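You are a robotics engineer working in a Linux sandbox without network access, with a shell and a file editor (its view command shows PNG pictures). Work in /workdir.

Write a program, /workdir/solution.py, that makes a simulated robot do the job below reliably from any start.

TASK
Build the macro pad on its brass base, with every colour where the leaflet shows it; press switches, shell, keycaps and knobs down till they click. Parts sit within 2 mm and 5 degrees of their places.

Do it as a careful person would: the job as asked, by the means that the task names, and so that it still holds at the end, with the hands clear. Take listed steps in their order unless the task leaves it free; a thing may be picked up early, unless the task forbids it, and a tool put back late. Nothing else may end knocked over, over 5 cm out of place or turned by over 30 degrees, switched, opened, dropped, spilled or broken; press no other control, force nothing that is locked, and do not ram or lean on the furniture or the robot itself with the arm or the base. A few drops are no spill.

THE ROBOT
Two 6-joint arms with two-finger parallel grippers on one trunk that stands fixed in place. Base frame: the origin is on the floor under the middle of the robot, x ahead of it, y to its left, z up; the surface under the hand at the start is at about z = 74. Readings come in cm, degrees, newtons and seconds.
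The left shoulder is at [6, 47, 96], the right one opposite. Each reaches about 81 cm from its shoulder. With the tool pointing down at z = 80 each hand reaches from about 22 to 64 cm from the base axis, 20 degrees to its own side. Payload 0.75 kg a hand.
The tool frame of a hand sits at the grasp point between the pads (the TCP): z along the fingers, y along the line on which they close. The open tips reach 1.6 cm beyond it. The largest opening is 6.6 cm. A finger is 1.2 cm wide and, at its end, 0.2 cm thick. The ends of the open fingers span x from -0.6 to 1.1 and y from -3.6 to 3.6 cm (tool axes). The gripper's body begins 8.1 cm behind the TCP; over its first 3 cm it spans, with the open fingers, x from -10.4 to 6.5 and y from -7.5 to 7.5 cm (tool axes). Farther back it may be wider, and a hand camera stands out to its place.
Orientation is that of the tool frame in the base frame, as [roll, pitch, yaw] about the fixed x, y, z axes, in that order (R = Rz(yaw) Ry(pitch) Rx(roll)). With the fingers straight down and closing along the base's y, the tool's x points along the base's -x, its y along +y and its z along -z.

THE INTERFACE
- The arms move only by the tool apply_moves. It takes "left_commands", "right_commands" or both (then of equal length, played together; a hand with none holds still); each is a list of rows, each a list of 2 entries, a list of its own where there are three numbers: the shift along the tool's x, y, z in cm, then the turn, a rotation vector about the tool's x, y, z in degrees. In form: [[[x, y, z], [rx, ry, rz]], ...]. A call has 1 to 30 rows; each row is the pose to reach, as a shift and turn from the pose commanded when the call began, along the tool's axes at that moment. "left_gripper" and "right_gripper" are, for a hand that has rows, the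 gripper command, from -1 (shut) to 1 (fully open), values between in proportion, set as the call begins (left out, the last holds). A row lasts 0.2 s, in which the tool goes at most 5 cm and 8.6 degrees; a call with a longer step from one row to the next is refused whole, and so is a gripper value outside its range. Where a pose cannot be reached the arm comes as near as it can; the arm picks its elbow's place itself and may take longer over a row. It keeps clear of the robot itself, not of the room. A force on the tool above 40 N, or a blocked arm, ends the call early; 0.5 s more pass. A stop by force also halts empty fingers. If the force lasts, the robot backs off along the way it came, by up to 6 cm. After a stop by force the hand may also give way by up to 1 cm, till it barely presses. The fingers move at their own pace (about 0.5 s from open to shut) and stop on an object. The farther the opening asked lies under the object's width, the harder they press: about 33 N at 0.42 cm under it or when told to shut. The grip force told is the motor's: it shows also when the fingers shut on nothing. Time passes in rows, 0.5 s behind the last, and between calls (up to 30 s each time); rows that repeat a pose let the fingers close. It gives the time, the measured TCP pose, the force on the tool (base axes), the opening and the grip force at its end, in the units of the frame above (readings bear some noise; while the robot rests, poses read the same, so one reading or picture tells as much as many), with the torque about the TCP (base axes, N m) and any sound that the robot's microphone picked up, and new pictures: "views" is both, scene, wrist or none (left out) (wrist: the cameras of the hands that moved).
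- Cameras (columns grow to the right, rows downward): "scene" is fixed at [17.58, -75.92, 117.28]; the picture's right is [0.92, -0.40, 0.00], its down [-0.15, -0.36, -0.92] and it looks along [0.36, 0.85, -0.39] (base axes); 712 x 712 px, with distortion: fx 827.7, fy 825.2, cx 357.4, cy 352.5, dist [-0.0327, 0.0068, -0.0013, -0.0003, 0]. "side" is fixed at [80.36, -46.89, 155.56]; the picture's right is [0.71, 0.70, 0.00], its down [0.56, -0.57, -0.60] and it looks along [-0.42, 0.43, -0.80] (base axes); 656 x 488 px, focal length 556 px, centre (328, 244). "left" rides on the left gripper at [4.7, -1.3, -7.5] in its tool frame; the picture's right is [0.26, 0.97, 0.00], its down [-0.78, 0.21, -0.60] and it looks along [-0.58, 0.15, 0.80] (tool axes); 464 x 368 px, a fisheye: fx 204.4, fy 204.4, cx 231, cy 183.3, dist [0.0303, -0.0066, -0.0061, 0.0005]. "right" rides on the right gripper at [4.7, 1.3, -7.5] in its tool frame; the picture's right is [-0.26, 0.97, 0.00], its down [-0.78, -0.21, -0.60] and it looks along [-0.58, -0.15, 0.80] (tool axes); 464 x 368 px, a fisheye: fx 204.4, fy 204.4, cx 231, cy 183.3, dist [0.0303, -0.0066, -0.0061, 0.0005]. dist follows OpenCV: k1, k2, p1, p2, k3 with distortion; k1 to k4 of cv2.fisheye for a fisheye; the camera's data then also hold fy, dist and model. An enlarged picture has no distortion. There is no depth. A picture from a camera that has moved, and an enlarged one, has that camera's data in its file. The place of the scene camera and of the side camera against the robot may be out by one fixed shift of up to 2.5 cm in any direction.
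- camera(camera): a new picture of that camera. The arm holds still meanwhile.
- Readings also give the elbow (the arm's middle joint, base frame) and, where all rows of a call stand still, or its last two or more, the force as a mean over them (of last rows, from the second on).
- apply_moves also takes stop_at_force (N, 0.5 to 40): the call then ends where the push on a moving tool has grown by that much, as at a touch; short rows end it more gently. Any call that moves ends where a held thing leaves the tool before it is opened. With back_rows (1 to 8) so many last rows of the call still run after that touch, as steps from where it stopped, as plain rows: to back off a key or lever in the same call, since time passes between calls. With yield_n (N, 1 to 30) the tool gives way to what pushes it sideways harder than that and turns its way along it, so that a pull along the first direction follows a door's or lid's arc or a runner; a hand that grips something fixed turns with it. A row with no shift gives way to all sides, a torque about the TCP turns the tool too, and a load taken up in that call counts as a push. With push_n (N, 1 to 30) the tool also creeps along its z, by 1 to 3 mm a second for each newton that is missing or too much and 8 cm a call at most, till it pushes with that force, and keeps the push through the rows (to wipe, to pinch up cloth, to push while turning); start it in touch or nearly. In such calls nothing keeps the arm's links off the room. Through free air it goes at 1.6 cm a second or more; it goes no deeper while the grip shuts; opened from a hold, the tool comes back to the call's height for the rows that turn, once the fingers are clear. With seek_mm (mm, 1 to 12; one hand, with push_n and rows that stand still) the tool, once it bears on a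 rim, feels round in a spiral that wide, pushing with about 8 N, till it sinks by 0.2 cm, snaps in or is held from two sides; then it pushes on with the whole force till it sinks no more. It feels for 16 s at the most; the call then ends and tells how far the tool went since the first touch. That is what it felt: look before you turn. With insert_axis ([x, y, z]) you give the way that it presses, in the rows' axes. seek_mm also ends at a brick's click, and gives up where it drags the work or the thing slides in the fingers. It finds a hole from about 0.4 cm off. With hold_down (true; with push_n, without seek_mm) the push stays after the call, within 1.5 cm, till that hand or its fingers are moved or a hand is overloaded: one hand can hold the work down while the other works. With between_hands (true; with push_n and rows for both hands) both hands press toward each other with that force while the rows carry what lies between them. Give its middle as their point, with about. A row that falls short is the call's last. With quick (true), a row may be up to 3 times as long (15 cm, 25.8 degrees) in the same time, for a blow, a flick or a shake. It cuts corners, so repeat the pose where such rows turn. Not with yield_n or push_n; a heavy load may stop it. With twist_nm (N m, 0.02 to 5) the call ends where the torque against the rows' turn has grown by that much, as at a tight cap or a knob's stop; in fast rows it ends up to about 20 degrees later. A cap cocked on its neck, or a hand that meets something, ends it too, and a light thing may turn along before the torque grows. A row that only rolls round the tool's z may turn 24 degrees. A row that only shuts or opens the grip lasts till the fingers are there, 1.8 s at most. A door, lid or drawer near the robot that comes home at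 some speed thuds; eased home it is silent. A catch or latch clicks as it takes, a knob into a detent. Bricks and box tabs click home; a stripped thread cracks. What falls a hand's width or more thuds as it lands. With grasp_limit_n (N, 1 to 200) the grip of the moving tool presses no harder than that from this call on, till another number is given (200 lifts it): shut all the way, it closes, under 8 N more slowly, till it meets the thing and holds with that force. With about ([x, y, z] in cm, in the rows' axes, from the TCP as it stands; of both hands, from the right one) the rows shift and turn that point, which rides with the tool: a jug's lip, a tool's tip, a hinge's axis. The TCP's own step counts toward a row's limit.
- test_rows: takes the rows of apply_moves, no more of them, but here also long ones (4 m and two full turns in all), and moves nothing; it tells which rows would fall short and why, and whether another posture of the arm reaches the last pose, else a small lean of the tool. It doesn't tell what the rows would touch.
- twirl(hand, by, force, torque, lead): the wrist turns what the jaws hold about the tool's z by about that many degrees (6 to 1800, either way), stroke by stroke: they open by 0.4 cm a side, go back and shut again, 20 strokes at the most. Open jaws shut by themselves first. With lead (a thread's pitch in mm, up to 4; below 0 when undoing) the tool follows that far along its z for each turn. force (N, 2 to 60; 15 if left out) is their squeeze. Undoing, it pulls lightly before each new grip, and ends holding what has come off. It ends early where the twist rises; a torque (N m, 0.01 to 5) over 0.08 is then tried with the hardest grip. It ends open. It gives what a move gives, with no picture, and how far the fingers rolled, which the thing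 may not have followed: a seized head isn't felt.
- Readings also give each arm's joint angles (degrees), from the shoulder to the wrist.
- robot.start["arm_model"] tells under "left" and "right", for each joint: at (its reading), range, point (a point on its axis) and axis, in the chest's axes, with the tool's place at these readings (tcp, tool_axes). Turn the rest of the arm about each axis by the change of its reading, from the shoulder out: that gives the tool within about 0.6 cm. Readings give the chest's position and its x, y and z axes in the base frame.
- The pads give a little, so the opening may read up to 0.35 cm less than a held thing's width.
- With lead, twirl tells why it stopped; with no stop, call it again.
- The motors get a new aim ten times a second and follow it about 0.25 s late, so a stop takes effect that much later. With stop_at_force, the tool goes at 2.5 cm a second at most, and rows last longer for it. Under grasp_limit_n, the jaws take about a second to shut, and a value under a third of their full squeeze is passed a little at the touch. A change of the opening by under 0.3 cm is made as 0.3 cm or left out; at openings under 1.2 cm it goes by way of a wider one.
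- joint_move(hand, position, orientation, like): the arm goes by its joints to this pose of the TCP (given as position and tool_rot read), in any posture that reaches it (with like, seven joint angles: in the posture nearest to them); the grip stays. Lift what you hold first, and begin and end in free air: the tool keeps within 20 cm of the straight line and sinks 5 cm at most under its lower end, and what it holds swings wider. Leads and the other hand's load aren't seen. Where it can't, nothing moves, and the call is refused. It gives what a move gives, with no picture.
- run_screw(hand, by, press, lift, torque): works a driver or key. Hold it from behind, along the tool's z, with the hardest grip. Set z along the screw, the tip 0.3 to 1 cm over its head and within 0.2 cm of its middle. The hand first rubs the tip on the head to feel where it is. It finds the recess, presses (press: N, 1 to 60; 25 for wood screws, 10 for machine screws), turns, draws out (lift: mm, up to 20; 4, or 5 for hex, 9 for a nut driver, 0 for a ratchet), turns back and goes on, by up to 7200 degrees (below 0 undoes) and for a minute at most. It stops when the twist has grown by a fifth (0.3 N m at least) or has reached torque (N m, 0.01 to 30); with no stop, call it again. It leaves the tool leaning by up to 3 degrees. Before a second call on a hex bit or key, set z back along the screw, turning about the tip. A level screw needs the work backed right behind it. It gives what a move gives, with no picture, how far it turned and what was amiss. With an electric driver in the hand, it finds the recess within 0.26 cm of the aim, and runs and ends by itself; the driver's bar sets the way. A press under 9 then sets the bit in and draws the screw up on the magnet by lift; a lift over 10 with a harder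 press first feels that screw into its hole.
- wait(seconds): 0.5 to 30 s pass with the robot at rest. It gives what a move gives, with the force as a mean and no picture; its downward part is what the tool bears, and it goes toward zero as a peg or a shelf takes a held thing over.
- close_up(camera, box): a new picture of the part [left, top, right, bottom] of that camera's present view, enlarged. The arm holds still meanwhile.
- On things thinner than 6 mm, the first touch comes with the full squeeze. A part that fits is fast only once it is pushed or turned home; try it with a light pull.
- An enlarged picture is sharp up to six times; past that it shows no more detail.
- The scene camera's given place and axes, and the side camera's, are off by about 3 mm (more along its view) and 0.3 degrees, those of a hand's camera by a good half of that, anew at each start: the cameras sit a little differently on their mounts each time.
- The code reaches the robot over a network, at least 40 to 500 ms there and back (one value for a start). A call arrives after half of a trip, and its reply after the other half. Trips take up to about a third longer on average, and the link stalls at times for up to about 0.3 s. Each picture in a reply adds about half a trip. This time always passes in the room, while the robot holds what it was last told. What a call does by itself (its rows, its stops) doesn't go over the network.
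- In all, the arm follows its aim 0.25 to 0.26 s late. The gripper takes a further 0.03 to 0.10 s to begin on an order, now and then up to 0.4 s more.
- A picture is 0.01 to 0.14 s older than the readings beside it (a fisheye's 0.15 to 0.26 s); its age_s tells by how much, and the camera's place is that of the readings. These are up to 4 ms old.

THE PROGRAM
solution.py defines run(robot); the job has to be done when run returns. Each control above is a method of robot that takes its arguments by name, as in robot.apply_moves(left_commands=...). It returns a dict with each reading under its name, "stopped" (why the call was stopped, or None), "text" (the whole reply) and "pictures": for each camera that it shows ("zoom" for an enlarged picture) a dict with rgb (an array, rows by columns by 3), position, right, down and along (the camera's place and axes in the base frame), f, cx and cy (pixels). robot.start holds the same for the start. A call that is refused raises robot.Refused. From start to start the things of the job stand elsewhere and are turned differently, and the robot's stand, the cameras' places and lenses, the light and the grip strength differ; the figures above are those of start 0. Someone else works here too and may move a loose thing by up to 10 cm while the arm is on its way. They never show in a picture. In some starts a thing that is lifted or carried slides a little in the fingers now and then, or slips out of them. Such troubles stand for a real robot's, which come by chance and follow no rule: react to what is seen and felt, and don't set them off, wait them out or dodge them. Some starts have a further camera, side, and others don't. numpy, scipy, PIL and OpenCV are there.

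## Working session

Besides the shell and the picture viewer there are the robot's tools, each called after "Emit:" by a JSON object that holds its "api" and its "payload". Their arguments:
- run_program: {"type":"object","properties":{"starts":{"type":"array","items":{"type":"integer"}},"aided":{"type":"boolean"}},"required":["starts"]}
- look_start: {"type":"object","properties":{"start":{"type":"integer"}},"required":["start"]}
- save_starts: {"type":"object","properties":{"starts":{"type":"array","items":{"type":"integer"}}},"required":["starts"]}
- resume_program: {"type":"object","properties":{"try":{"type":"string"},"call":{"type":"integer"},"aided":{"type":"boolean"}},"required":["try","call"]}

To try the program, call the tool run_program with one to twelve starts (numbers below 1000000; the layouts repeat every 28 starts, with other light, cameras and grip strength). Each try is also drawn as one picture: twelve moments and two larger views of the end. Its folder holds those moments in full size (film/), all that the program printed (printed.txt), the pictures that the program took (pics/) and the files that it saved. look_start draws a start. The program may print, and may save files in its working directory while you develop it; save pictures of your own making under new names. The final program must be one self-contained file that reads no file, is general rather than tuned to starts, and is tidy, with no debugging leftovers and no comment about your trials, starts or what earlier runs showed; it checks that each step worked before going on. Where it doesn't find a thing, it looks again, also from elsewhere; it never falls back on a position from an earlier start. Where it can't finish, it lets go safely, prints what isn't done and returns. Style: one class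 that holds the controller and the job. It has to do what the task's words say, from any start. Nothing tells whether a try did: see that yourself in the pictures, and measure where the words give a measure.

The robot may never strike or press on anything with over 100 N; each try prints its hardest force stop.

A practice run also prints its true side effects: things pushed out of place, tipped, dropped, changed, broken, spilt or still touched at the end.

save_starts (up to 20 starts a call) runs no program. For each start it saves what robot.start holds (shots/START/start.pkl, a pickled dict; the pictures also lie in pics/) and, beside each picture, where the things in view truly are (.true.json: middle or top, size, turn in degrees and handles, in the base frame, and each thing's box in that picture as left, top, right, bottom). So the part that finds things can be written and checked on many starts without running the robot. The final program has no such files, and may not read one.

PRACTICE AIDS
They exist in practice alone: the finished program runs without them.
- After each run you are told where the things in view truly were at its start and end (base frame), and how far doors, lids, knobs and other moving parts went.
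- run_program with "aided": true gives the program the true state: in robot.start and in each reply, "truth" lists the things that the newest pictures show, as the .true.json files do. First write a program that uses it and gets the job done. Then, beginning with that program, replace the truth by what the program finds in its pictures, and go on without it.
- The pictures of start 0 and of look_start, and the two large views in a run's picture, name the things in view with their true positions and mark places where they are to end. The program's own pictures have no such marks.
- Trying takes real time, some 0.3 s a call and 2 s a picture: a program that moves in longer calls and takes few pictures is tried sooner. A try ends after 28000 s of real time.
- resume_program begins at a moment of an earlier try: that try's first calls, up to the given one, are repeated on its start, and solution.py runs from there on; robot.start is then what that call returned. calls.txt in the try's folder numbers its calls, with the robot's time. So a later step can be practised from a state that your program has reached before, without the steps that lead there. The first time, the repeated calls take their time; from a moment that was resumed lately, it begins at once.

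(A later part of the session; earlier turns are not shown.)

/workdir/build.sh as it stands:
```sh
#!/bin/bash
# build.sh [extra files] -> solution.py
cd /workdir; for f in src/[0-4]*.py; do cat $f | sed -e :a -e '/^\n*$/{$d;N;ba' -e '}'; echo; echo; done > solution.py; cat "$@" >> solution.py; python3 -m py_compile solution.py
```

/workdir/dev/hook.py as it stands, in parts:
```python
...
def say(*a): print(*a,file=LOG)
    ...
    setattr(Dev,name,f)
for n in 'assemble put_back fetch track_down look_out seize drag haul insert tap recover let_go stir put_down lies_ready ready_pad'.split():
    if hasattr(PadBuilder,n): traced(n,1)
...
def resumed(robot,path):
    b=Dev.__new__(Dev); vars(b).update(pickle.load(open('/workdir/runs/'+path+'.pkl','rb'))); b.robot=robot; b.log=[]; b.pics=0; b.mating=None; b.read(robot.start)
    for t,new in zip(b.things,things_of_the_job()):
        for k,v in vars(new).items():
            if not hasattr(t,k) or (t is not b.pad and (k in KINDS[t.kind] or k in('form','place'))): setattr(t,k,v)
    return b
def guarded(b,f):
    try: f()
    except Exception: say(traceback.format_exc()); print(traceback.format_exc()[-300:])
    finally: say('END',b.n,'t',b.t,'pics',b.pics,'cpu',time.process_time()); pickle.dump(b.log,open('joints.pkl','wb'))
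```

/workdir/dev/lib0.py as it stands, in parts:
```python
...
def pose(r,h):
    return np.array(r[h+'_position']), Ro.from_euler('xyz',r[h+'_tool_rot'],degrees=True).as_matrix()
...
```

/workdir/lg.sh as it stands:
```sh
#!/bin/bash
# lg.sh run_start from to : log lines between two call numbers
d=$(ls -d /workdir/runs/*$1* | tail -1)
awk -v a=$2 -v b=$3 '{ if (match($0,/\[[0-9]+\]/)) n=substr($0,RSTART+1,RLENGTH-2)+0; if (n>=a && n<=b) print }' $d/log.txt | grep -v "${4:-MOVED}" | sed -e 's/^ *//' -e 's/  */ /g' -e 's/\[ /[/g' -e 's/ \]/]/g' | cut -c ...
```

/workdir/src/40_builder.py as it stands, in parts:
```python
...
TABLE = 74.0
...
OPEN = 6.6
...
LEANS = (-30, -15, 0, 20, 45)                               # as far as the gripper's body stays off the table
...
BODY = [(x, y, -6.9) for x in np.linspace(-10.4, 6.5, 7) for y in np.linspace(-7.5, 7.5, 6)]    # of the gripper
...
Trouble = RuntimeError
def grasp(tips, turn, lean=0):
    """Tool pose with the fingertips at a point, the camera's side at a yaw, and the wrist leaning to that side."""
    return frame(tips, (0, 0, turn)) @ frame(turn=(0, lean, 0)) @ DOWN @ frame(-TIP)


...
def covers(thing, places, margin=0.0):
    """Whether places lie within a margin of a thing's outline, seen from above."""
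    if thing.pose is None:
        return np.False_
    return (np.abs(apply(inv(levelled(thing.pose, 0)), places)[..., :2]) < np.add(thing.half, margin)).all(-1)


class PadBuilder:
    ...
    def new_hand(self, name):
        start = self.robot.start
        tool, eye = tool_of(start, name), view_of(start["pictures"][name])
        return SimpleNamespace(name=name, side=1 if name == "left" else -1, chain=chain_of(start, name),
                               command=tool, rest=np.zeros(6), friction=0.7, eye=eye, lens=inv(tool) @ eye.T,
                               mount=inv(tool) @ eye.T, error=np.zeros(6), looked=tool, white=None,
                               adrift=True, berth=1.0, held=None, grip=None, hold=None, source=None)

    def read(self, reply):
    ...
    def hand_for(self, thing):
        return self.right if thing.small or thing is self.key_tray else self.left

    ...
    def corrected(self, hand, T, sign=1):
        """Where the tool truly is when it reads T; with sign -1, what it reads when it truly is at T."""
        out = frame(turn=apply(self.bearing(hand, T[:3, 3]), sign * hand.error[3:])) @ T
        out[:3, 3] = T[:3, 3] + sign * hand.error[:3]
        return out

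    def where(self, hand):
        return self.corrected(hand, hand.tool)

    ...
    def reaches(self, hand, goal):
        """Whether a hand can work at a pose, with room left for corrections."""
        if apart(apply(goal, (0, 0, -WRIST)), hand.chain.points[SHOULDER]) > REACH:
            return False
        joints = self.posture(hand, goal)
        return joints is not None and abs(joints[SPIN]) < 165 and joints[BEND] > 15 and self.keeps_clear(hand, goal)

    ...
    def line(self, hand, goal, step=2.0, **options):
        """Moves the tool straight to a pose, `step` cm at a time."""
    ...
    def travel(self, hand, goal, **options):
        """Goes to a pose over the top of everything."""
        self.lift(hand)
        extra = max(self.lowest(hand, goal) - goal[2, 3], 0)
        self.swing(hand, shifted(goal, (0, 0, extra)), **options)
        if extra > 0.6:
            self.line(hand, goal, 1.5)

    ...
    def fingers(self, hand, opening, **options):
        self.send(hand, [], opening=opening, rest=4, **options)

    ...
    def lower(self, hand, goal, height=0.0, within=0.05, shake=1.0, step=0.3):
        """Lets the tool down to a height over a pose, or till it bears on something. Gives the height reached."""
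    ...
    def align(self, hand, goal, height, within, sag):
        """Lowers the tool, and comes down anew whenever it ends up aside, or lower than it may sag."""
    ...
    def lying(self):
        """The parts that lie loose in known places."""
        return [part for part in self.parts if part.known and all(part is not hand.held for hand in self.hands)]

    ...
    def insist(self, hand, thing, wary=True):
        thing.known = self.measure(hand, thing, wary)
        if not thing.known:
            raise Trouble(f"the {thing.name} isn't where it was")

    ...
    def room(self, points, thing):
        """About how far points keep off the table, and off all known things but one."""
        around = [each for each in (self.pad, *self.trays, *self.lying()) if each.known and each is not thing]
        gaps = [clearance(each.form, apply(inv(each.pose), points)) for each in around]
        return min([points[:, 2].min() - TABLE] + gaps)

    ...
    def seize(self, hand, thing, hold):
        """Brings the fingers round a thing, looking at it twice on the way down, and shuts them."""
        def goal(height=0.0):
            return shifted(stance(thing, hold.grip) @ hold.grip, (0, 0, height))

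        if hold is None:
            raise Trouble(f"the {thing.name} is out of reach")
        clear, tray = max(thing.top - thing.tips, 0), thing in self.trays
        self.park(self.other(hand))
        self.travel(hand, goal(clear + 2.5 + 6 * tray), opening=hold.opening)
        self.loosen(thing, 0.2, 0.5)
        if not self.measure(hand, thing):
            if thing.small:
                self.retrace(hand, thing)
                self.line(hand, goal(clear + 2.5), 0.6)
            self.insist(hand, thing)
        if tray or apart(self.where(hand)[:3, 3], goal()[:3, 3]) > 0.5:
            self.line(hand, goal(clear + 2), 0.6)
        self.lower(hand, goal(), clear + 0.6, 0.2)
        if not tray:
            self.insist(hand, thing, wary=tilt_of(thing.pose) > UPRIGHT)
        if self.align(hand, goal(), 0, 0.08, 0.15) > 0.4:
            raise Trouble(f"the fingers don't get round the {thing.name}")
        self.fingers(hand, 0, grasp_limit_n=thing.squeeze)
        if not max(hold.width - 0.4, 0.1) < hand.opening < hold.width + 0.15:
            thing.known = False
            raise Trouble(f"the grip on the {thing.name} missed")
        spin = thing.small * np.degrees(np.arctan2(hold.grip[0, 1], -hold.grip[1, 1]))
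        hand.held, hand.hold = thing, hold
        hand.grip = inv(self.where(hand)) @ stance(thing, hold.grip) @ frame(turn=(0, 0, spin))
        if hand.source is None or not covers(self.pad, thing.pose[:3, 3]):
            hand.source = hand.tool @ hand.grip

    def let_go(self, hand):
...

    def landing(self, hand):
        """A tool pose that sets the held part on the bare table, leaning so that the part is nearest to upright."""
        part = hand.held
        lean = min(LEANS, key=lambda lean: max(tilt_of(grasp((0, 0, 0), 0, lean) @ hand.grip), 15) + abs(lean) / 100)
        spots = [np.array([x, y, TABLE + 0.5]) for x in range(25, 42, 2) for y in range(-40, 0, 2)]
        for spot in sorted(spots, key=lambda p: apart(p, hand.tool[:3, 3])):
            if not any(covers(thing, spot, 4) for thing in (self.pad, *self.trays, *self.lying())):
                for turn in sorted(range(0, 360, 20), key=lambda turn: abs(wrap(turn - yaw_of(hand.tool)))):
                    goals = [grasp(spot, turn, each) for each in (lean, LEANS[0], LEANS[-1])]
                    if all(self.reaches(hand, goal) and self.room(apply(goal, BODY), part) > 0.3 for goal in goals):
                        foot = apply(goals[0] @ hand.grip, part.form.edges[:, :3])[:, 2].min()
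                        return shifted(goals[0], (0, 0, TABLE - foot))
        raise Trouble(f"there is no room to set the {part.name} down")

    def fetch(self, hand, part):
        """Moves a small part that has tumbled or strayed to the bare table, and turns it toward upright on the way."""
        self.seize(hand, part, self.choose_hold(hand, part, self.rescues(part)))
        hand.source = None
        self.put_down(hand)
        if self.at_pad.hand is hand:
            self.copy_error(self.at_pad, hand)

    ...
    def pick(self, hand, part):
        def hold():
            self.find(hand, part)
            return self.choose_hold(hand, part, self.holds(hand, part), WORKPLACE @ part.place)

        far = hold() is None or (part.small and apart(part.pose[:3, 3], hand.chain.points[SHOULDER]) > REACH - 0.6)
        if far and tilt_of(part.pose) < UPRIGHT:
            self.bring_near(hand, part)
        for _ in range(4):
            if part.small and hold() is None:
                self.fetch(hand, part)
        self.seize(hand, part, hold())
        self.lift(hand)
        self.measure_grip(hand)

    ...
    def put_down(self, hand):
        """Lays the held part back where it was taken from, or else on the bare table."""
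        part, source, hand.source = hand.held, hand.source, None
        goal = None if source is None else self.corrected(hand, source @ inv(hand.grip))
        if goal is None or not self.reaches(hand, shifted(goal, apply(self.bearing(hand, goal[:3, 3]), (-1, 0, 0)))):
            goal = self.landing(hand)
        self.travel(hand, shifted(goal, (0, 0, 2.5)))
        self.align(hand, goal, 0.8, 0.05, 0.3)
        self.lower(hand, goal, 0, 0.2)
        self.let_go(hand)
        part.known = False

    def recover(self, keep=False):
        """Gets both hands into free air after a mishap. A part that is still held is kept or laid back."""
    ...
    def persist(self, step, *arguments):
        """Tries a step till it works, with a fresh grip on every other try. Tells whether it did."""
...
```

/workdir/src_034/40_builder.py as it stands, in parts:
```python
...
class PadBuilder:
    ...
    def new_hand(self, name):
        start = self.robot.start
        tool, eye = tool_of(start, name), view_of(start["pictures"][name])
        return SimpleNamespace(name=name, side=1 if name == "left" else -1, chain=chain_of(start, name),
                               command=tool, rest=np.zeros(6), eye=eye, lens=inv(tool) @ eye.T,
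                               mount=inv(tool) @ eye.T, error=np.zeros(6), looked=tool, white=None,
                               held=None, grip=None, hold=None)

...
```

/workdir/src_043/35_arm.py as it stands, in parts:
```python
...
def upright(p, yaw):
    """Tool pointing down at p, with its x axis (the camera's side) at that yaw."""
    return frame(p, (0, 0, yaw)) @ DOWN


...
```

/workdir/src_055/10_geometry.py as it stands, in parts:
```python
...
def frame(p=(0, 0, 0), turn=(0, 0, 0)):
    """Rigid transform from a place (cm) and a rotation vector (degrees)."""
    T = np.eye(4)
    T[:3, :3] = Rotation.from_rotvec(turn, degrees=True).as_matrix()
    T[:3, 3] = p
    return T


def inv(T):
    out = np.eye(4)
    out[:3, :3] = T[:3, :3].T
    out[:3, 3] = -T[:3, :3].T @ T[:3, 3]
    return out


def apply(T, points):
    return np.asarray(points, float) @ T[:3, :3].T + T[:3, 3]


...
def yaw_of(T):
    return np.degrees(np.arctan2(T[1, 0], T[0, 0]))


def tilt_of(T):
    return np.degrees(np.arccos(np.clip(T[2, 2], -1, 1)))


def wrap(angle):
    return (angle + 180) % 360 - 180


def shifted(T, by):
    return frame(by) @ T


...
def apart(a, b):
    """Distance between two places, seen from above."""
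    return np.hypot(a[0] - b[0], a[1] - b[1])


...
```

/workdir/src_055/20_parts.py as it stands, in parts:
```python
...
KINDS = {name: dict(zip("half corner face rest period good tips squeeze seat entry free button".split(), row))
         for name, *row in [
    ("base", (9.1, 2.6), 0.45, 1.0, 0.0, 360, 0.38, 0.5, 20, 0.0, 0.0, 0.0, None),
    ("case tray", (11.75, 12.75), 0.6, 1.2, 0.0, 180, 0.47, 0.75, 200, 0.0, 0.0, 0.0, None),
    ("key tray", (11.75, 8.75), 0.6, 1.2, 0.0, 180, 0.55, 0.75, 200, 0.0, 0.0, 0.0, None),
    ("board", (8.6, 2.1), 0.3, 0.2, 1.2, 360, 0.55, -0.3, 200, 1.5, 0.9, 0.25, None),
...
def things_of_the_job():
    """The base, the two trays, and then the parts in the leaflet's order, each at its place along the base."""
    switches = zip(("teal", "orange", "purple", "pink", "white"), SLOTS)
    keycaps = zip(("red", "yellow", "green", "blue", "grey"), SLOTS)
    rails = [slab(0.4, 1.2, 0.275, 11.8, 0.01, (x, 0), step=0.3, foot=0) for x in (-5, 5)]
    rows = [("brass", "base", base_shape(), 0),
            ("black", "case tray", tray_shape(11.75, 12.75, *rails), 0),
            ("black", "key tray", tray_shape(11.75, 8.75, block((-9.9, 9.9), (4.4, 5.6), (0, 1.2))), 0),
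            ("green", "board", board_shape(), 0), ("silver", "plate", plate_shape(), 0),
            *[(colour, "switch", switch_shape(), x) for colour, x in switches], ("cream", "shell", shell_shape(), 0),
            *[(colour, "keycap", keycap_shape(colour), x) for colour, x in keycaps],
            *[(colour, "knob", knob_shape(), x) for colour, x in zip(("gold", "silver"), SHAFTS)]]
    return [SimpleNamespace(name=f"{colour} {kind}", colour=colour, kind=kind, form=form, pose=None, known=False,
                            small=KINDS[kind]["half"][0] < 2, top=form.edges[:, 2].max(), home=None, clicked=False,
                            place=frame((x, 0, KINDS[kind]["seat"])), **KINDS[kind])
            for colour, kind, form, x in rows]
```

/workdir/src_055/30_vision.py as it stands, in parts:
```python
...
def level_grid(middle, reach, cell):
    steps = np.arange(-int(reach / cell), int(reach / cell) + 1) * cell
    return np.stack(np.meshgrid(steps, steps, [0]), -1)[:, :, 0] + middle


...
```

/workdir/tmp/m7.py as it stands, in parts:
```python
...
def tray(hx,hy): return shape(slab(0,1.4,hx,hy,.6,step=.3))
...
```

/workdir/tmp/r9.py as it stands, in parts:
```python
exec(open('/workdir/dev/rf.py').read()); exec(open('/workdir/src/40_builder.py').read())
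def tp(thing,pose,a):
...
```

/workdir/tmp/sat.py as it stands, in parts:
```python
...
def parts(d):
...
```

```bash
cd /workdir && python3 - <<'E'
import re
p='src/40_builder.py'; s=open(p).read()
def rep(a,b):
    global s
    assert s.count(a)==1,(s.count(a),a)
    s=s.replace(a,b)
rep("held=None, grip=None, hold=None, source=None)","held=None, grip=None, hold=None)")
rep("""        if hand.source is None or not covers(self.pad, thing.pose[:3, 3]):
            hand.source = hand.tool @ hand.grip
""","""        if not covers(self.pad, thing.pose[:3, 3]):
            thing.source = hand.tool @ hand.grip
""")
rep("""            raise Trouble(f"the {thing.name} is out of reach")
        clear, tray""","""            raise Trouble(f"the {thing.name} is out of reach")
        if hand.held:
            raise Trouble(f"the {hand.name} hand isn't free")
        clear, tray""")
rep("""        if self.align(hand, goal(), 0, 0.08, 0.15) > 0.4:
            raise""","""        thing.hemmed = self.align(hand, goal(), 0, 0.08, 0.15) > 0.4
        if thing.hemmed:
            raise""")
a=s.index("    def landing(self, hand):"); b=s.index("    def fetch(self")
s=s[:a]+'''    def crowding(self, part, pose, margin):
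        """How much of a part at a pose comes within a margin of each other thing."""
        points = apply(pose, part.form.edges[::9, :3])
        return {thing.name: covers(thing, points, margin).mean()
                for thing in (self.pad, *self.trays, *self.lying()) if thing is not part}

    def slide_clear(self, hand, part, hold):
        """Presses on a large part, and slides it away from what lies too close beside it for a finger."""
        def goal(by=(0, 0, 0)):
            side = np.copysign(part.half[1] - 0.7, part.pose[:3, 1] @ way)
            return shifted(part.pose @ frame((0, side, part.face - part.tips)) @ hold.grip, by)

        def cost(by):
            crowding = self.crowding(part, shifted(part.pose, by), 2)
            return np.linalg.norm(by) / 100 + sum(share for name, share in crowding.items() if name not in under)

        under = [tray.name for tray in self.trays if covers(tray, part.pose[:3, 3])]
        for way in sorted(level_grid(0, 4, 1).reshape(-1, 3), key=cost):
            if self.reaches(hand, goal(way)):
                break
        if way.any():
            self.travel(hand, goal((0, 0, part.top + 2.5)), opening=OPEN)
            self.insist(hand, part)
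            self.fingers(hand, 0, grasp_limit_n=200)
            self.lower(hand, goal(), 0.6, 0.2)
            self.lower(hand, goal(), -0.6, 0.2)
            part.known, hand.adrift = False, True
            self.line(hand, shifted(self.where(hand), way), 0.5, push_n=5)
            self.recover()

    def landing(self, hand):
        """A tool pose that sets the held part on the bare table, leaning so that the part is nearest to upright."""
        part = hand.held
        leans = LEANS if part.small else (0,)
        lean = min(leans, key=lambda lean: max(tilt_of(grasp((0, 0, 0), 0, lean) @ hand.grip), 15) + abs(lean) / 100)
        spots = [(x, hand.side * y, TABLE + 0.5) for x in range(25, 42, 2) for y in range(2, 42, 2)]
        for spot in sorted(spots, key=lambda p: apart(p, hand.tool[:3, 3])):
            for turn in sorted(range(0, 360, 20), key=lambda turn: abs(wrap(turn - yaw_of(hand.tool)))):
                goals = [grasp(spot, turn, each) for each in (lean, leans[0], leans[-1])]
                if not any(self.crowding(part, goals[0] @ hand.grip, 3).values()) and all(
                        self.room(apply(goal, BODY), part) > 0.3 and self.reaches(hand, goal) for goal in goals):
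                    foot = apply(goals[0] @ hand.grip, part.form.edges[:, :3])[:, 2].min()
                    return shifted(goals[0], (0, 0, TABLE - foot))
        raise Trouble(f"there is no room to set the {part.name} down")

'''+s[b:]
rep("""        hand.source = None
        self.put_down(hand)""","""        part.source = None
        self.put_down(hand)""")
rep("""        for _ in range(4):
            if part.small and hold() is None:""","""        if part.hemmed and not part.small and hold() and not covers(self.pad, part.pose[:3, 3]):
            self.slide_clear(hand, part, hold())
        for _ in range(4):
            if part.small and hold() is None:""")
rep("""        part, source, hand.source = hand.held, hand.source, None
        goal = None if source is None else self.corrected(hand, source @ inv(hand.grip))
""","""        part = hand.held
        goal = None if part.source is None else self.corrected(hand, part.source @ inv(hand.grip))
        part.source = None
""")
open(p,'w').write(s)
p='src/20_parts.py'; s=open(p).read()
rep("""                            place=frame((x, 0, KINDS[kind]["seat"])), **KINDS[kind])""","""                            source=None, hemmed=False, place=frame((x, 0, KINDS[kind]["seat"])), **KINDS[kind])""")
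open(p,'w').write(s)
p='dev/hook.py'; s=open(p).read()
rep("'assemble put_back fetch","'assemble put_back slide_clear retrace fetch")
rep("b.mating=None; b.read","b.mating=None; b.popped=0; [vars(h).setdefault('berth',1.0) for h in b.hands]; b.read")
open(p,'w').write(s)
E
cat > tmp/drop.py <<'E'
class Drop(Dev):
    """practice only: lets go of a part on its way, to rehearse the recovery"""
    def plan(s,large,small):
        s.rng=np.random.default_rng(int(abs(s.left.tool[:3,3]).sum()*1000))
        s.due={p.name:s.rng.random()<(small if p.small else large) for p in s.parts}
    def send(s,hand,aims,opening=None,rest=2,**o):
        if hand.held and s.ctx and s.ctx[-1]=='insert' and len(aims)>5 and s.due.pop(hand.held.name,0):
            k=s.rng.integers(1,len(aims)-1); say(f'[{s.n}] LETGO {hand.held.name} {k}/{len(aims)}')
            super().send(hand,aims[:k],rest=0)
            super().send(hand,aims[k:k+3],opening=hand.hold.width+.6,rest=1)
            super().send(hand,[],opening=0,rest=3)
            hand.adrift=True
            raise Trouble('let go of the '+hand.held.name)
        super().send(hand,aims,opening,rest,**o)
def run(robot):
    b=Drop(robot); b.plan(.6,.25); guarded(b,b.run)
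E
grep -n "==" runs/053*275/log.txt | head -6; ls runs | tail -18; awk 'length>120' src/*.py
```

```text
45:== assemble green board: call 36 t 34
98:== assemble silver plate: call 121 t 169
154:== assemble teal switch: call 204 t 287
198:== assemble orange switch: call 264 t 380
279:== assemble purple switch: call 360 t 502
317:== assemble pink switch: call 419 t 589
053_start286
054_start280
055_start280
056_start287
056_start288
056_start289
056_start290
056_start291
056_start292
056_start293
056_start294
056_start295
056_start296
056_start297
056_start298
057_start287
057_start290
058_start287
```

```bash
cd /workdir && grep "==" runs/057_start290/log.txt | head -4; cat > tmp/e8.py <<'E'
import glob
def run(robot):
    b=resumed(robot,STATE)
    def f():
        part=b.parts[0]; hand=b.hand_for(part)
        b.pick(hand,part)
        goal=b.pad.pose@frame((0.5,2.6+part.half[1]+GAP,1.3))@inv(hand.grip)
        b.travel(hand,shifted(goal,(0,0,2))); b.align(hand,goal,0,.1,.3)
        b.fingers(hand,hand.hold.width+.5); hand.held=None; part.known=False; part.pose=b.where(hand)@hand.grip
        b.recover()
        say('staged'); print(b.persist(b.assemble,part))
    guarded(b,f)
E
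N=$(grep "== assemble silver plate" runs/057_start290/log.txt | head -1 | sed 's/.*call \([0-9]*\).*/\1/'); echo $N
echo "STATE='057_start290/state_$N'; GAP=0.4" > tmp/cfg.py; ./build.sh dev/hook.py tmp/cfg.py tmp/e8.py
```

```text
== assemble green board: call 34 t 38
== assemble silver plate: call 133 t 219
== assemble teal switch: call 229 t 384
== assemble orange switch: call 304 t 523
133
```

Emit:
{"api": "resume_program", "payload": {"try": "057_start290", "call": 133, "aided": true}}

```text
start 290: the program ran to its end; ended at 487 s after 154 calls; force stops 0; side effects: none; picture: runs/059_start290/film.png
truly, at the start (base frame, cm): green pad board middle [55.0, 21.5, 76.4], turned -90.0 degrees; silver pad plate middle [63.1, 21.5, 75.4], turned -90.0 degrees; cream pad shell middle [45.6, 20.9, 76.1], turned -112.0 degrees; teal pad switch middle [56.1, -35.8, 75.8], turned -91.0 degrees; orange pad switch middle [56.4, -23.2, 75.8], turned -91.0 degrees; purple pad switch middle [56.1, -40.0, 75.8], turned -91.0 degrees; pink pad switch middle [56.3, -27.4, 75.8], turned -91.0 degrees; white pad switch middle [56.2, -31.6, 75.8], turned -91.0 degrees; red pad keycap middle [51.3, -27.1, 75.0], turned -91.0 degrees; yellow pad keycap middle [51.0, -40.3, 75.0], turned -91.0 degrees; green pad keycap middle [51.2, -31.5, 75.0], turned -91.0 degrees; blue pad keycap middle [51.4, -22.7, 75.0], turned -91.0 degrees; grey pad keycap middle [51.1, -35.9, 75.0], turned -91.0 degrees; gold pad knob middle [46.2, -34.8, 75.1], turned -91.0 degrees; silver pad knob middle [46.3, -27.8, 75.1], turned -91.0 degrees; brass pad base middle [49.0, -5.0, 75.1], turned -90.0 degrees
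truly, at the end (base frame, cm): green pad board middle [28.7, -2.6, 76.7], turned -91.0 degrees; silver pad plate middle [28.8, -2.7, 76.0], turned -91.0 degrees; cream pad shell middle [38.1, 20.9, 76.1], turned -112.0 degrees; teal pad switch middle [56.1, -35.8, 75.8], turned -91.0 degrees; orange pad switch middle [56.4, -23.2, 75.8], turned -91.0 degrees; purple pad switch middle [56.1, -40.0, 75.8], turned -91.0 degrees; pink pad switch middle [56.3, -27.4, 75.8], turned -91.0 degrees; white pad switch middle [56.2, -31.6, 75.8], turned -91.0 degrees; red pad keycap middle [51.3, -27.1, 75.0], turned -91.0 degrees; yellow pad keycap middle [51.0, -40.3, 75.0], turned -91.0 degrees; green pad keycap middle [51.2, -31.5, 75.0], turned -91.0 degrees; blue pad keycap middle [51.4, -22.7, 75.0], turned -91.0 degrees; grey pad keycap middle [51.1, -35.9, 75.0], turned -91.0 degrees; gold pad knob middle [46.2, -34.8, 75.1], turned -91.0 degrees; silver pad knob middle [46.3, -27.8, 75.1], turned -91.0 degrees; brass pad base middle [28.8, -2.7, 75.1], turned -91.0 degrees
Try 1: the fingers don't get round the silver plate.
True
```

```bash
cd /workdir && ./lg.sh 059_start290 150 260 "zzz" | grep -v " v[0-9]* \|^err" | head -70
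```

```text
[150] > let_go left
[157] > look_out left [47.33 21.6 74.]
[162] > seize left silver plate hold [0. 0. 0.05 0. 0. 180.] cost -0.23
[169] lower 3 (np.float64(1.05), 0.2) [-0.04 0.02 1.11 0.2 0.37 0.2] [-2.1 0.6 1.6] 5.36
[176] lower 5 (0, 0.08) [-0.02 0.02 -0.12 -0.04 -0.12 -0.04] [-2.8 1.6 1.1] 5.36
grip 4.07 [-4.1 1.8 0.6]
[187] lower 5 (0, 0.1) [-0.03 0. -0.4 -0.12 0.06 0.06] [0. -1.4 -0.3] 4.07
[191] lower 3 (0, 0.1) [0.01 0.01 0.01 0.19 0.15 -0.03] [-0.2 -1.8 0.3] 4.07
[192] > recover
staged
== assemble silver plate: call 195 t 330
[195] > assemble silver plate
[195] > lies_ready left silver plate
[195] > look_out left [33.73 -3.14 74.]
[198] > ready_pad left
[198] > seize left silver plate hold [-1.5 0. 0.05 0. 0. 180.] cost 0.15
[208] lower 6 (np.float64(1.05), 0.2) [0.13 0.02 1.14 0.2 0.06 0.44] [1.1 2.6 4.9] 5.36
[212] lower 2 (0, 0.08) [0.12 -0.01 1.1 -0.03 0.23 -0.44] [-2.2 4.5 14.2] 5.4
[212] TROUBLE in seize: the fingers don't get round the silver plate 
[212] > recover
== assemble silver plate: call 215 t 365
[215] > assemble silver plate
[215] > lies_ready left silver plate
[215] > ready_pad left
[215] > slide_clear left silver plate hold [-1.5 0. 0.05 0. 0. 180.] cost 0.19
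[224] lower 4 (0.6, 0.2) [0.03 -0.16 0.55 -0.04 -0.03 -0.1] [-0.5 0.3 0.7] 0.0
[227] lower 3 (-0.6, 0.2) [0.03 -0.1 -0.03 0.16 0.06 0.11] [-3.4 6. 8.2] 0.0
MOVED 228 silver pad plate [34.0, -3.5, 74.3] -92.0 -> [35.7, -2.9, 74.3] -92.0 tilt 0 [74.0, 74.5]
[228] > recover
[233] > look_out left [33.68 -3.15 74.]
[236] > seize left silver plate hold [-1.5 0. 0.05 0. 0. 180.] cost -0.20
[243] lower 3 (np.float64(1.05), 0.2) [-0.02 -0.15 1.04 -0.51 -0.35 -0.11] [-3.5 6.4 1.1] 5.4
[248] lower 3 (0, 0.08) [-0.01 0. -0.02 0.07 0.21 -0.27] [-3.8 6. 2.] 5.4
grip 4.07 [-1.8 2.8 2.5]
[252] > insert left silver plate
```

```bash
cd /workdir
./build.sh dev/hook.py tmp/drop.py
```

```text
(no output)
```

Emit:
{"api": "run_program", "payload": {"starts": [299,300,301,302,303,304,305,306], "aided": true}}

```text
start 299: the program ran to its end; ended at 2074 s after 1130 calls; force stops 0; side effects: none; picture: runs/060_start299/film.png
truly, at the start (base frame, cm): green pad board middle [59.5, 27.9, 76.4], turned -90.0 degrees; silver pad plate middle [67.6, 27.8, 75.4], turned -90.0 degrees; cream pad shell middle [47.9, 27.3, 76.2], turned -105.0 degrees; teal pad switch middle [61.5, -30.7, 75.8], turned -90.0 degrees; orange pad switch middle [61.5, -18.1, 75.8], turned -90.0 degrees; purple pad switch middle [61.5, -34.9, 75.8], turned -90.0 degrees; pink pad switch middle [61.5, -22.3, 75.8], turned -90.0 degrees; white pad switch middle [61.5, -26.5, 75.8], turned -90.0 degrees; red pad keycap middle [56.5, -22.1, 75.0], turned -90.0 degrees; yellow pad keycap middle [56.5, -35.3, 75.0], turned -90.0 degrees; green pad keycap middle [56.5, -26.5, 75.0], turned -90.0 degrees; blue pad keycap middle [56.5, -17.7, 75.0], turned -90.0 degrees; grey pad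 keycap middle [56.5, -30.9, 75.0], turned -90.0 degrees; gold pad knob middle [51.5, -30.0, 75.1], turned -90.0 degrees; silver pad knob middle [51.5, -23.0, 75.1], turned -90.0 degrees; black key parts tray middle [56.5, -26.5, 74.7], turned -90.0 degrees
truly, at the end (base frame, cm): green pad board middle [53.2, -0.4, 76.7], turned -94.0 degrees; silver pad plate middle [53.2, -0.4, 76.0], turned -94.0 degrees; cream pad shell middle [53.2, -0.4, 75.9], turned -94.0 degrees; teal pad switch middle [53.6, 6.0, 76.3], turned -94.0 degrees; orange pad switch middle [53.5, 4.1, 76.3], turned 176.0 degrees; purple pad switch middle [53.4, 2.2, 76.3], turned -94.0 degrees; pink pad switch middle [53.3, 0.3, 76.3], turned -94.0 degrees; white pad switch middle [53.1, -1.6, 76.3], turned -94.0 degrees; red pad keycap middle [53.6, 6.0, 77.3], turned -95.0 degrees; yellow pad keycap middle [53.5, 4.1, 77.3], turned -94.0 degrees; green pad keycap middle [53.4, 2.2, 77.3], turned -94.0 degrees; blue pad keycap middle [53.3, 0.3, 77.3], turned -94.0 degrees; grey pad keycap middle [53.1, -1.6, 77.3], turned -94.0 degrees; gold pad knob middle [53.0, -4.3, 77.6], turned -93.0 degrees; silver pad knob middle [52.8, -7.1, 77.6], turned -92.0 degrees; black key parts tray middle [55.8, -26.4, 74.7], turned -92.0 degrees
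Try 1: let go of the green board.
Try 1: let go of the orange switch.
Try 1: let go of the red keycap.
Try 1: let go of the grey keycap.
The macro pad is built.

start 300: the program ran to its end; ended at 2052 s after 1208 calls; force stops 0; side effects: none; picture: runs/060_start300/film.png
truly, at the start (base frame, cm): green pad board middle [55.0, 31.5, 76.4], turned -90.0 degrees; silver pad plate middle [63.1, 31.5, 75.4], turned -90.0 degrees; cream pad shell middle [45.8, 27.3, 76.2], turned -69.0 degrees; teal pad switch middle [56.5, -25.7, 75.8], turned -90.0 degrees; orange pad switch middle [56.5, -13.1, 75.8], turned -90.0 degrees; purple pad switch middle [56.5, -29.9, 75.8], turned -90.0 degrees; pink pad switch middle [56.5, -17.3, 75.8], turned -90.0 degrees; white pad switch middle [56.5, -21.5, 75.8], turned -90.0 degrees; red pad keycap middle [51.5, -17.1, 75.0], turned -90.0 degrees; yellow pad keycap middle [51.5, -30.3, 75.0], turned -90.0 degrees; green pad keycap middle [51.5, -21.5, 75.0], turned -90.0 degrees; blue pad keycap middle [51.5, -12.7, 75.0], turned -90.0 degrees; grey pad keycap middle [51.5, -25.9, 75.0], turned -90.0 degrees; gold pad knob middle [46.5, -25.0, 75.1], turned -90.0 degrees; silver pad knob middle [46.5, -18.0, 75.1], turned -90.0 degrees; brass pad base middle [49.0, 5.0, 75.1], turned -90.0 degrees
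truly, at the end (base frame, cm): green pad board middle [49.1, 4.7, 76.7], turned -94.0 degrees; silver pad plate middle [49.1, 4.7, 76.0], turned -94.0 degrees; cream pad shell middle [49.1, 4.7, 75.9], turned -93.0 degrees; teal pad switch middle [49.5, 11.1, 76.3], turned 176.0 degrees; orange pad switch middle [49.4, 9.2, 76.3], turned -94.0 degrees; purple pad switch middle [49.3, 7.3, 76.3], turned 86.0 degrees; pink pad switch middle [49.1, 5.4, 76.3], turned -93.0 degrees; white pad switch middle [49.0, 3.5, 76.3], turned -94.0 degrees; red pad keycap middle [49.5, 11.1, 77.3], turned -94.0 degrees; yellow pad keycap middle [49.4, 9.2, 77.3], turned -94.0 degrees; green pad keycap middle [49.3, 7.3, 77.3], turned -94.0 degrees; blue pad keycap middle [49.1, 5.4, 77.3], turned -94.0 degrees; grey pad keycap middle [49.0, 3.5, 77.3], turned -94.0 degrees; gold pad knob middle [48.9, 0.8, 77.6], turned -94.0 degrees; silver pad knob middle [48.7, -2.0, 77.6], turned -92.0 degrees; black key parts tray middle [51.7, -21.4, 74.7], turned -92.0 degrees
Try 1: let go of the silver plate.
Try 1: let go of the teal switch.
Try 1: let go of the purple switch.
Try 1: let go of the silver knob.
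The macro pad is built.

start 301: the program ran to its end; ended at 2498 s after 1291 calls; force stops 0; side effects: none; picture: runs/060_start301/film.png
truly, at the start (base frame, cm): green pad board middle [55.0, 26.5, 76.4], turned -90.0 degrees; silver pad plate middle [63.1, 26.5, 75.4], turned -90.0 degrees; cream pad shell middle [46.9, 26.5, 76.0], turned -90.0 degrees; teal pad switch middle [56.7, -30.6, 75.8], turned -88.0 degrees; orange pad switch middle [56.1, -18.0, 75.8], turned -88.0 degrees; purple pad switch middle [56.8, -34.8, 75.8], turned -88.0 degrees; pink pad switch middle [56.3, -22.2, 75.8], turned -88.0 degrees; white pad switch middle [56.5, -26.4, 75.8], turned -88.0 degrees; red pad keycap middle [51.3, -22.2, 75.0], turned -88.0 degrees; yellow pad keycap middle [51.9, -35.4, 75.0], turned -88.0 degrees; green pad keycap middle [51.5, -26.6, 75.0], turned -88.0 degrees; blue pad keycap middle [51.1, -17.8, 75.0], turned -88.0 degrees; grey pad keycap middle [51.7, -31.0, 75.0], turned -88.0 degrees; gold pad knob middle [46.6, -30.3, 75.1], turned -88.0 degrees; silver pad knob middle [46.3, -23.3, 75.1], turned -88.0 degrees; brass pad base middle [49.0, 0.0, 75.1], turned -90.0 degrees
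truly, at the end (base frame, cm): green pad board middle [48.8, -0.3, 76.7], turned -91.0 degrees; silver pad plate middle [48.8, -0.3, 76.0], turned -91.0 degrees; cream pad shell middle [48.8, -0.3, 75.9], turned -91.0 degrees; teal pad switch middle [48.8, 6.1, 76.3], turned -91.0 degrees; orange pad switch middle [48.8, 4.2, 76.3], turned -91.0 degrees; purple pad switch middle [48.8, 2.3, 76.3], turned -91.0 degrees; pink pad switch middle [48.8, 0.4, 76.3], turned -91.0 degrees; white pad switch middle [48.7, -1.5, 76.3], turned -91.0 degrees; red pad keycap middle [48.8, 6.1, 77.3], turned -91.0 degrees; yellow pad keycap middle [48.8, 4.2, 77.3], turned -91.0 degrees; green pad keycap middle [48.8, 2.3, 77.3], turned -91.0 degrees; blue pad keycap middle [48.8, 0.4, 77.3], turned -91.0 degrees; grey pad keycap middle [48.7, -1.5, 77.3], turned -90.0 degrees; gold pad knob middle [48.7, -4.2, 77.6], turned -91.0 degrees; silver pad knob middle [48.7, -7.0, 77.6], turned -91.0 degrees; black key parts tray middle [51.4, -26.3, 74.7], turned -92.0 degrees
Try 1: let go of the green board.
Try 1: let go of the silver plate.
Try 1: let go of the orange switch.
Try 2: the orange switch isn't where it was.
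Try 1: stopped in row 4 (right hand): the held thing left the tool; the commanded pose is now the measured one.
Try 1: let go of the cream shell.
Try 1: let go of the red keycap.
Try 1: let go of the grey keycap.
The macro pad is built.

start 302: the program ran to its end; ended at 1872 s after 1222 calls; force stops 0; side effects: none; picture: runs/060_start302/film.png
truly, at the start (base frame, cm): green pad board middle [59.7, 33.2, 76.4], turned -91.0 degrees; silver pad plate middle [67.8, 33.0, 75.4], turned -91.0 degrees; cream pad shell middle [51.6, 33.4, 76.0], turned -91.0 degrees; teal pad switch middle [60.5, -26.4, 75.8], turned -90.0 degrees; orange pad switch middle [60.5, -13.8, 75.8], turned -90.0 degrees; purple pad switch middle [60.4, -30.6, 75.8], turned -90.0 degrees; pink pad switch middle [60.5, -18.0, 75.8], turned -90.0 degrees; white pad switch middle [60.5, -22.2, 75.8], turned -90.0 degrees; red pad keycap middle [55.5, -17.8, 75.0], turned -90.0 degrees; yellow pad keycap middle [55.4, -31.0, 75.0], turned -90.0 degrees; green pad keycap middle [55.5, -22.2, 75.0], turned -90.0 degrees; blue pad keycap middle [55.5, -13.4, 75.0], turned -90.0 degrees; grey pad keycap middle [55.5, -26.6, 75.0], turned -90.0 degrees; gold pad knob middle [50.5, -25.7, 75.1], turned -90.0 degrees; silver pad knob middle [50.5, -18.7, 75.1], turned -90.0 degrees; brass pad base middle [54.0, 5.0, 75.1], turned -90.0 degrees
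truly, at the end (base frame, cm): green pad board middle [54.2, 4.7, 76.7], turned -88.0 degrees; silver pad plate middle [54.2, 4.7, 76.0], turned -88.0 degrees; cream pad shell middle [54.2, 4.7, 75.9], turned -88.0 degrees; teal pad switch middle [53.9, 11.1, 76.3], turned -88.0 degrees; orange pad switch middle [54.0, 9.2, 76.3], turned -88.0 degrees; purple pad switch middle [54.1, 7.3, 76.3], turned -87.0 degrees; pink pad switch middle [54.2, 5.4, 76.3], turned -87.0 degrees; white pad switch middle [54.2, 3.5, 76.3], turned 92.0 degrees; red pad keycap middle [53.9, 11.1, 77.3], turned -88.0 degrees; yellow pad keycap middle [54.0, 9.2, 77.3], turned -88.0 degrees; green pad keycap middle [54.1, 7.3, 77.3], turned -88.0 degrees; blue pad keycap middle [54.2, 5.4, 77.3], turned -88.0 degrees; grey pad keycap middle [54.2, 3.5, 77.3], turned -88.0 degrees; gold pad knob middle [54.4, 0.8, 77.6], turned -87.0 degrees; silver pad knob middle [54.5, -2.0, 77.6], turned -152.0 degrees; black key parts tray middle [55.8, -21.1, 74.7], turned -95.0 degrees
Try 1: let go of the green board.
Try 1: let go of the white switch.
Try 1: let go of the yellow keycap.
Try 1: let go of the grey keycap.
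Try 1: let go of the silver knob.
The macro pad is built.

start 303: the program ran to its end; ended at 2017 s after 1263 calls; force stops 0; side effects: none; picture: runs/060_start303/film.png
truly, at the start (base frame, cm): green pad board middle [55.0, 36.5, 76.4], turned -90.0 degrees; silver pad plate middle [63.1, 36.5, 75.4], turned -90.0 degrees; cream pad shell middle [45.7, 31.2, 76.0], turned 92.0 degrees; teal pad switch middle [56.5, -20.7, 75.8], turned -90.0 degrees; orange pad switch middle [56.5, -8.1, 75.8], turned -90.0 degrees; purple pad switch middle [56.5, -24.9, 75.8], turned -90.0 degrees; pink pad switch middle [56.5, -12.3, 75.8], turned -90.0 degrees; white pad switch middle [56.5, -16.5, 75.8], turned -90.0 degrees; red pad keycap middle [51.5, -12.1, 75.0], turned -90.0 degrees; yellow pad keycap middle [51.5, -25.3, 75.0], turned -90.0 degrees; green pad keycap middle [51.5, -16.5, 75.0], turned -90.0 degrees; blue pad keycap middle [51.5, -7.7, 75.0], turned -90.0 degrees; grey pad keycap middle [51.5, -20.9, 75.0], turned -90.0 degrees; gold pad knob middle [46.5, -20.0, 75.1], turned -90.0 degrees; silver pad knob middle [46.5, -13.0, 75.1], turned -90.0 degrees; black key parts tray middle [51.5, -16.5, 74.7], turned -90.0 degrees
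truly, at the end (base frame, cm): green pad board middle [48.8, 9.9, 76.7], turned -95.0 degrees; silver pad plate middle [48.8, 9.9, 76.0], turned -96.0 degrees; cream pad shell middle [48.8, 9.9, 75.9], turned -95.0 degrees; teal pad switch middle [49.4, 16.3, 76.3], turned -95.0 degrees; orange pad switch middle [49.2, 14.4, 76.3], turned -95.0 degrees; purple pad switch middle [49.1, 12.5, 76.3], turned -96.0 degrees; pink pad switch middle [48.9, 10.6, 76.3], turned -96.0 degrees; white pad switch middle [48.7, 8.7, 76.3], turned -95.0 degrees; red pad keycap middle [49.4, 16.3, 77.3], turned -96.0 degrees; yellow pad keycap middle [49.2, 14.4, 77.3], turned -95.0 degrees; green pad keycap middle [49.1, 12.5, 77.3], turned -96.0 degrees; blue pad keycap middle [48.9, 10.6, 77.3], turned -96.0 degrees; grey pad keycap middle [48.7, 8.7, 77.3], turned -96.0 degrees; gold pad knob middle [48.4, 6.0, 77.6], turned -96.0 degrees; silver pad knob middle [48.2, 3.3, 77.6], turned -96.0 degrees; black case parts tray middle [52.6, 36.7, 74.7], turned -89.0 degrees
Try 1: let go of the green board.
Try 2: the grip on the green board missed.
Try 3: the grip on the green board missed.
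Try 4: stopped in row 5 (left hand): the held thing left the tool; the commanded pose is now the measured one.
Try 1: let go of the silver plate.
Try 1: let go of the orange switch.
Try 1: let go of the purple switch.
Try 1: let go of the cream shell.
Try 1: let go of the yellow keycap.
Try 1: let go of the silver knob.
The macro pad is built.

start 304: the program ran to its end; ended at 484 s after 615 calls; force stops 0; side effects: none; picture: runs/060_start304/film.png
truly, at the start (base frame, cm): green pad board middle [50.4, 45.8, 76.6], turned -179.0 degrees; silver pad plate middle [63.1, 36.5, 75.4], turned -90.0 degrees; cream pad shell middle [44.5, 32.8, 76.2], turned -92.0 degrees; teal pad switch middle [55.8, -21.8, 75.8], turned -91.0 degrees; orange pad switch middle [56.1, -9.2, 75.8], turned -91.0 degrees; purple pad switch middle [55.7, -26.0, 75.8], turned -91.0 degrees; pink pad switch middle [56.0, -13.4, 75.8], turned -91.0 degrees; white pad switch middle [55.9, -17.6, 75.8], turned -91.0 degrees; red pad keycap middle [51.0, -13.1, 75.0], turned -91.0 degrees; yellow pad keycap middle [50.7, -26.3, 75.0], turned -91.0 degrees; green pad keycap middle [50.9, -17.5, 75.0], turned -91.0 degrees; blue pad keycap middle [51.1, -8.7, 75.0], turned -91.0 degrees; grey pad keycap middle [50.8, -21.9, 75.0], turned -91.0 degrees; gold pad knob middle [45.8, -20.9, 75.1], turned -91.0 degrees; silver pad knob middle [46.0, -13.9, 75.1], turned -91.0 degrees; brass pad base middle [49.0, 10.0, 75.1], turned -90.0 degrees
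truly, at the end (base frame, cm): green pad board middle [24.6, -2.1, 75.8], turned -90.0 degrees; silver pad plate middle [63.1, 36.2, 75.4], turned -90.0 degrees; cream pad shell middle [44.5, 32.4, 76.2], turned -91.0 degrees; teal pad switch middle [55.8, -21.8, 75.8], turned -91.0 degrees; orange pad switch middle [56.1, -9.2, 75.8], turned -91.0 degrees; purple pad switch middle [55.7, -26.0, 75.8], turned -91.0 degrees; pink pad switch middle [56.0, -13.4, 75.8], turned -91.0 degrees; white pad switch middle [55.9, -17.6, 75.8], turned -91.0 degrees; red pad keycap middle [51.0, -13.1, 75.0], turned -91.0 degrees; yellow pad keycap middle [50.7, -26.3, 75.0], turned -91.0 degrees; green pad keycap middle [50.9, -17.5, 75.0], turned -91.0 degrees; blue pad keycap middle [51.1, -8.7, 75.0], turned -91.0 degrees; grey pad keycap middle [50.8, -21.9, 75.0], turned -91.0 degrees; gold pad knob middle [45.8, -20.9, 75.1], turned -91.0 degrees; silver pad knob middle [46.0, -13.9, 75.1], turned -91.0 degrees; black case parts tray middle [55.1, 36.0, 74.7], turned -90.0 degrees
Try 1: let go of the green board.
Try 2: the green board isn't where it was.
Try 3: the green board isn't where it was.
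Try 4: the green board is out of reach.
Try 5: the green board is out of reach.
Try 6: the green board is out of reach.
Try 7: the green board is out of reach.
Try 8: the green board is out of reach.
Try 1: the fingers don't get round the brass base.
Try 2: the fingers don't get round the brass base.
Try 3: the fingers don't get round the brass base.
Try 4: the fingers don't get round the brass base.
Try 5: the fingers don't get round the brass base.
Try 6: the fingers don't get round the brass base.
Try 7: the fingers don't get round the brass base.
Try 8: the fingers don't get round the brass base.
Not done: fitting the green board, fitting the silver plate, fitting the teal switch, fitting the orange switch, fitting the purple switch, fitting the pink switch, fitting the white switch, fitting the cream shell, fitting the red keycap, fitting the yellow keycap, fitting the green keycap, fitting the blue keycap, fitting the grey keycap, fitting the gold knob, fitting the silver knob, putting the pad back.

start 305: the program ran to its end; ended at 1629 s after 1108 calls; force stops 0; side effects: none; picture: runs/060_start305/film.png
truly, at the start (base frame, cm): green pad board middle [56.1, 27.9, 76.4], turned -101.0 degrees; silver pad plate middle [63.1, 26.5, 75.4], turned -90.0 degrees; cream pad shell middle [47.5, 21.9, 76.0], turned 88.0 degrees; teal pad switch middle [55.6, -32.1, 75.8], turned -95.0 degrees; orange pad switch middle [56.7, -19.6, 75.8], turned -95.0 degrees; purple pad switch middle [55.2, -36.3, 75.8], turned -95.0 degrees; pink pad switch middle [56.3, -23.8, 75.8], turned -95.0 degrees; white pad switch middle [55.9, -28.0, 75.8], turned -95.0 degrees; red pad keycap middle [51.3, -23.1, 75.0], turned -95.0 degrees; yellow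 pad keycap middle [50.2, -36.3, 75.0], turned -95.0 degrees; green pad keycap middle [50.9, -27.5, 75.0], turned -95.0 degrees; blue pad keycap middle [51.7, -18.7, 75.0], turned -95.0 degrees; grey pad keycap middle [50.6, -31.9, 75.0], turned -95.0 degrees; gold pad knob middle [45.7, -30.6, 75.1], turned -95.0 degrees; silver pad knob middle [46.3, -23.6, 75.1], turned -95.0 degrees; black key parts tray middle [50.9, -27.5, 74.7], turned -95.0 degrees
truly, at the end (base frame, cm): green pad board middle [49.3, -0.2, 76.7], turned -87.0 degrees; silver pad plate middle [49.4, -0.2, 76.0], turned -87.0 degrees; cream pad shell middle [49.4, -0.2, 75.9], turned -87.0 degrees; teal pad switch middle [49.0, 6.2, 76.3], turned -86.0 degrees; orange pad switch middle [49.1, 4.2, 76.3], turned -87.0 degrees; purple pad switch middle [49.2, 2.3, 76.3], turned -87.0 degrees; pink pad switch middle [49.3, 0.4, 76.3], turned -87.0 degrees; white pad switch middle [49.4, -1.5, 76.3], turned -87.0 degrees; red pad keycap middle [49.0, 6.2, 77.3], turned -88.0 degrees; yellow pad keycap middle [49.1, 4.2, 77.3], turned -87.0 degrees; green pad keycap middle [49.2, 2.3, 77.3], turned -88.0 degrees; blue pad keycap middle [49.3, 0.4, 77.3], turned -88.0 degrees; grey pad keycap middle [49.4, -1.5, 77.3], turned -88.0 degrees; gold pad knob middle [49.6, -4.1, 77.6], turned -88.0 degrees; silver pad knob middle [49.7, -6.9, 77.6], turned -154.0 degrees; black key parts tray middle [49.3, -29.3, 74.7], turned -96.0 degrees
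Try 1: let go of the cream shell.
Try 1: let go of the silver knob.
The macro pad is built.

start 306: the program ran to its end; ended at 1875 s after 1158 calls; force stops 0; side effects: none; picture: runs/060_start306/film.png
truly, at the start (base frame, cm): green pad board middle [57.2, 26.2, 76.4], turned 87.0 degrees; silver pad plate middle [63.1, 21.5, 75.4], turned -90.0 degrees; cream pad shell middle [46.9, 21.5, 76.0], turned -90.0 degrees; teal pad switch middle [56.0, -37.4, 75.8], turned -92.0 degrees; orange pad switch middle [56.3, -24.8, 75.8], turned -92.0 degrees; purple pad switch middle [55.9, -41.6, 75.8], turned -92.0 degrees; pink pad switch middle [56.2, -29.0, 75.8], turned -92.0 degrees; white pad switch middle [56.1, -33.2, 75.8], turned -92.0 degrees; red pad keycap middle [51.2, -28.7, 75.0], turned -92.0 degrees; yellow pad keycap middle [50.9, -41.9, 75.0], turned -92.0 degrees; green pad keycap middle [51.1, -33.1, 75.0], turned -92.0 degrees; blue pad keycap middle [51.4, -24.3, 75.0], turned -92.0 degrees; grey pad keycap middle [51.0, -37.5, 75.0], turned -92.0 degrees; gold pad knob middle [46.0, -36.4, 75.1], turned -92.0 degrees; silver pad knob middle [46.2, -29.4, 75.1], turned -92.0 degrees; brass pad base middle [49.0, -5.0, 75.1], turned -90.0 degrees
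truly, at the end (base frame, cm): green pad board middle [48.9, -4.8, 76.7], turned -89.0 degrees; silver pad plate middle [48.9, -4.8, 76.0], turned -89.0 degrees; cream pad shell middle [48.9, -4.8, 75.9], turned -88.0 degrees; teal pad switch middle [48.8, 1.6, 76.3], turned -89.0 degrees; orange pad switch middle [48.8, -0.3, 76.3], turned -89.0 degrees; purple pad switch middle [48.9, -2.2, 76.3], turned -89.0 degrees; pink pad switch middle [48.9, -4.1, 76.3], turned -89.0 degrees; white pad switch middle [49.0, -6.0, 76.3], turned -88.0 degrees; red pad keycap middle [48.8, 1.6, 77.3], turned -88.0 degrees; yellow pad keycap middle [48.8, -0.3, 77.3], turned -88.0 degrees; green pad keycap middle [48.9, -2.2, 77.3], turned -88.0 degrees; blue pad keycap middle [48.9, -4.1, 77.3], turned -88.0 degrees; grey pad keycap middle [49.0, -6.0, 77.3], turned -88.0 degrees; gold pad knob middle [49.0, -8.7, 77.6], turned -89.0 degrees; silver pad knob middle [49.1, -11.5, 77.6], turned -90.0 degrees; black key parts tray middle [50.7, -33.1, 74.7], turned -92.0 degrees
Try 1: let go of the green board.
Try 1: let go of the silver plate.
Try 1: let go of the pink switch.
Try 1: let go of the yellow keycap.
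Try 1: let go of the grey keycap.
The macro pad is built.
```

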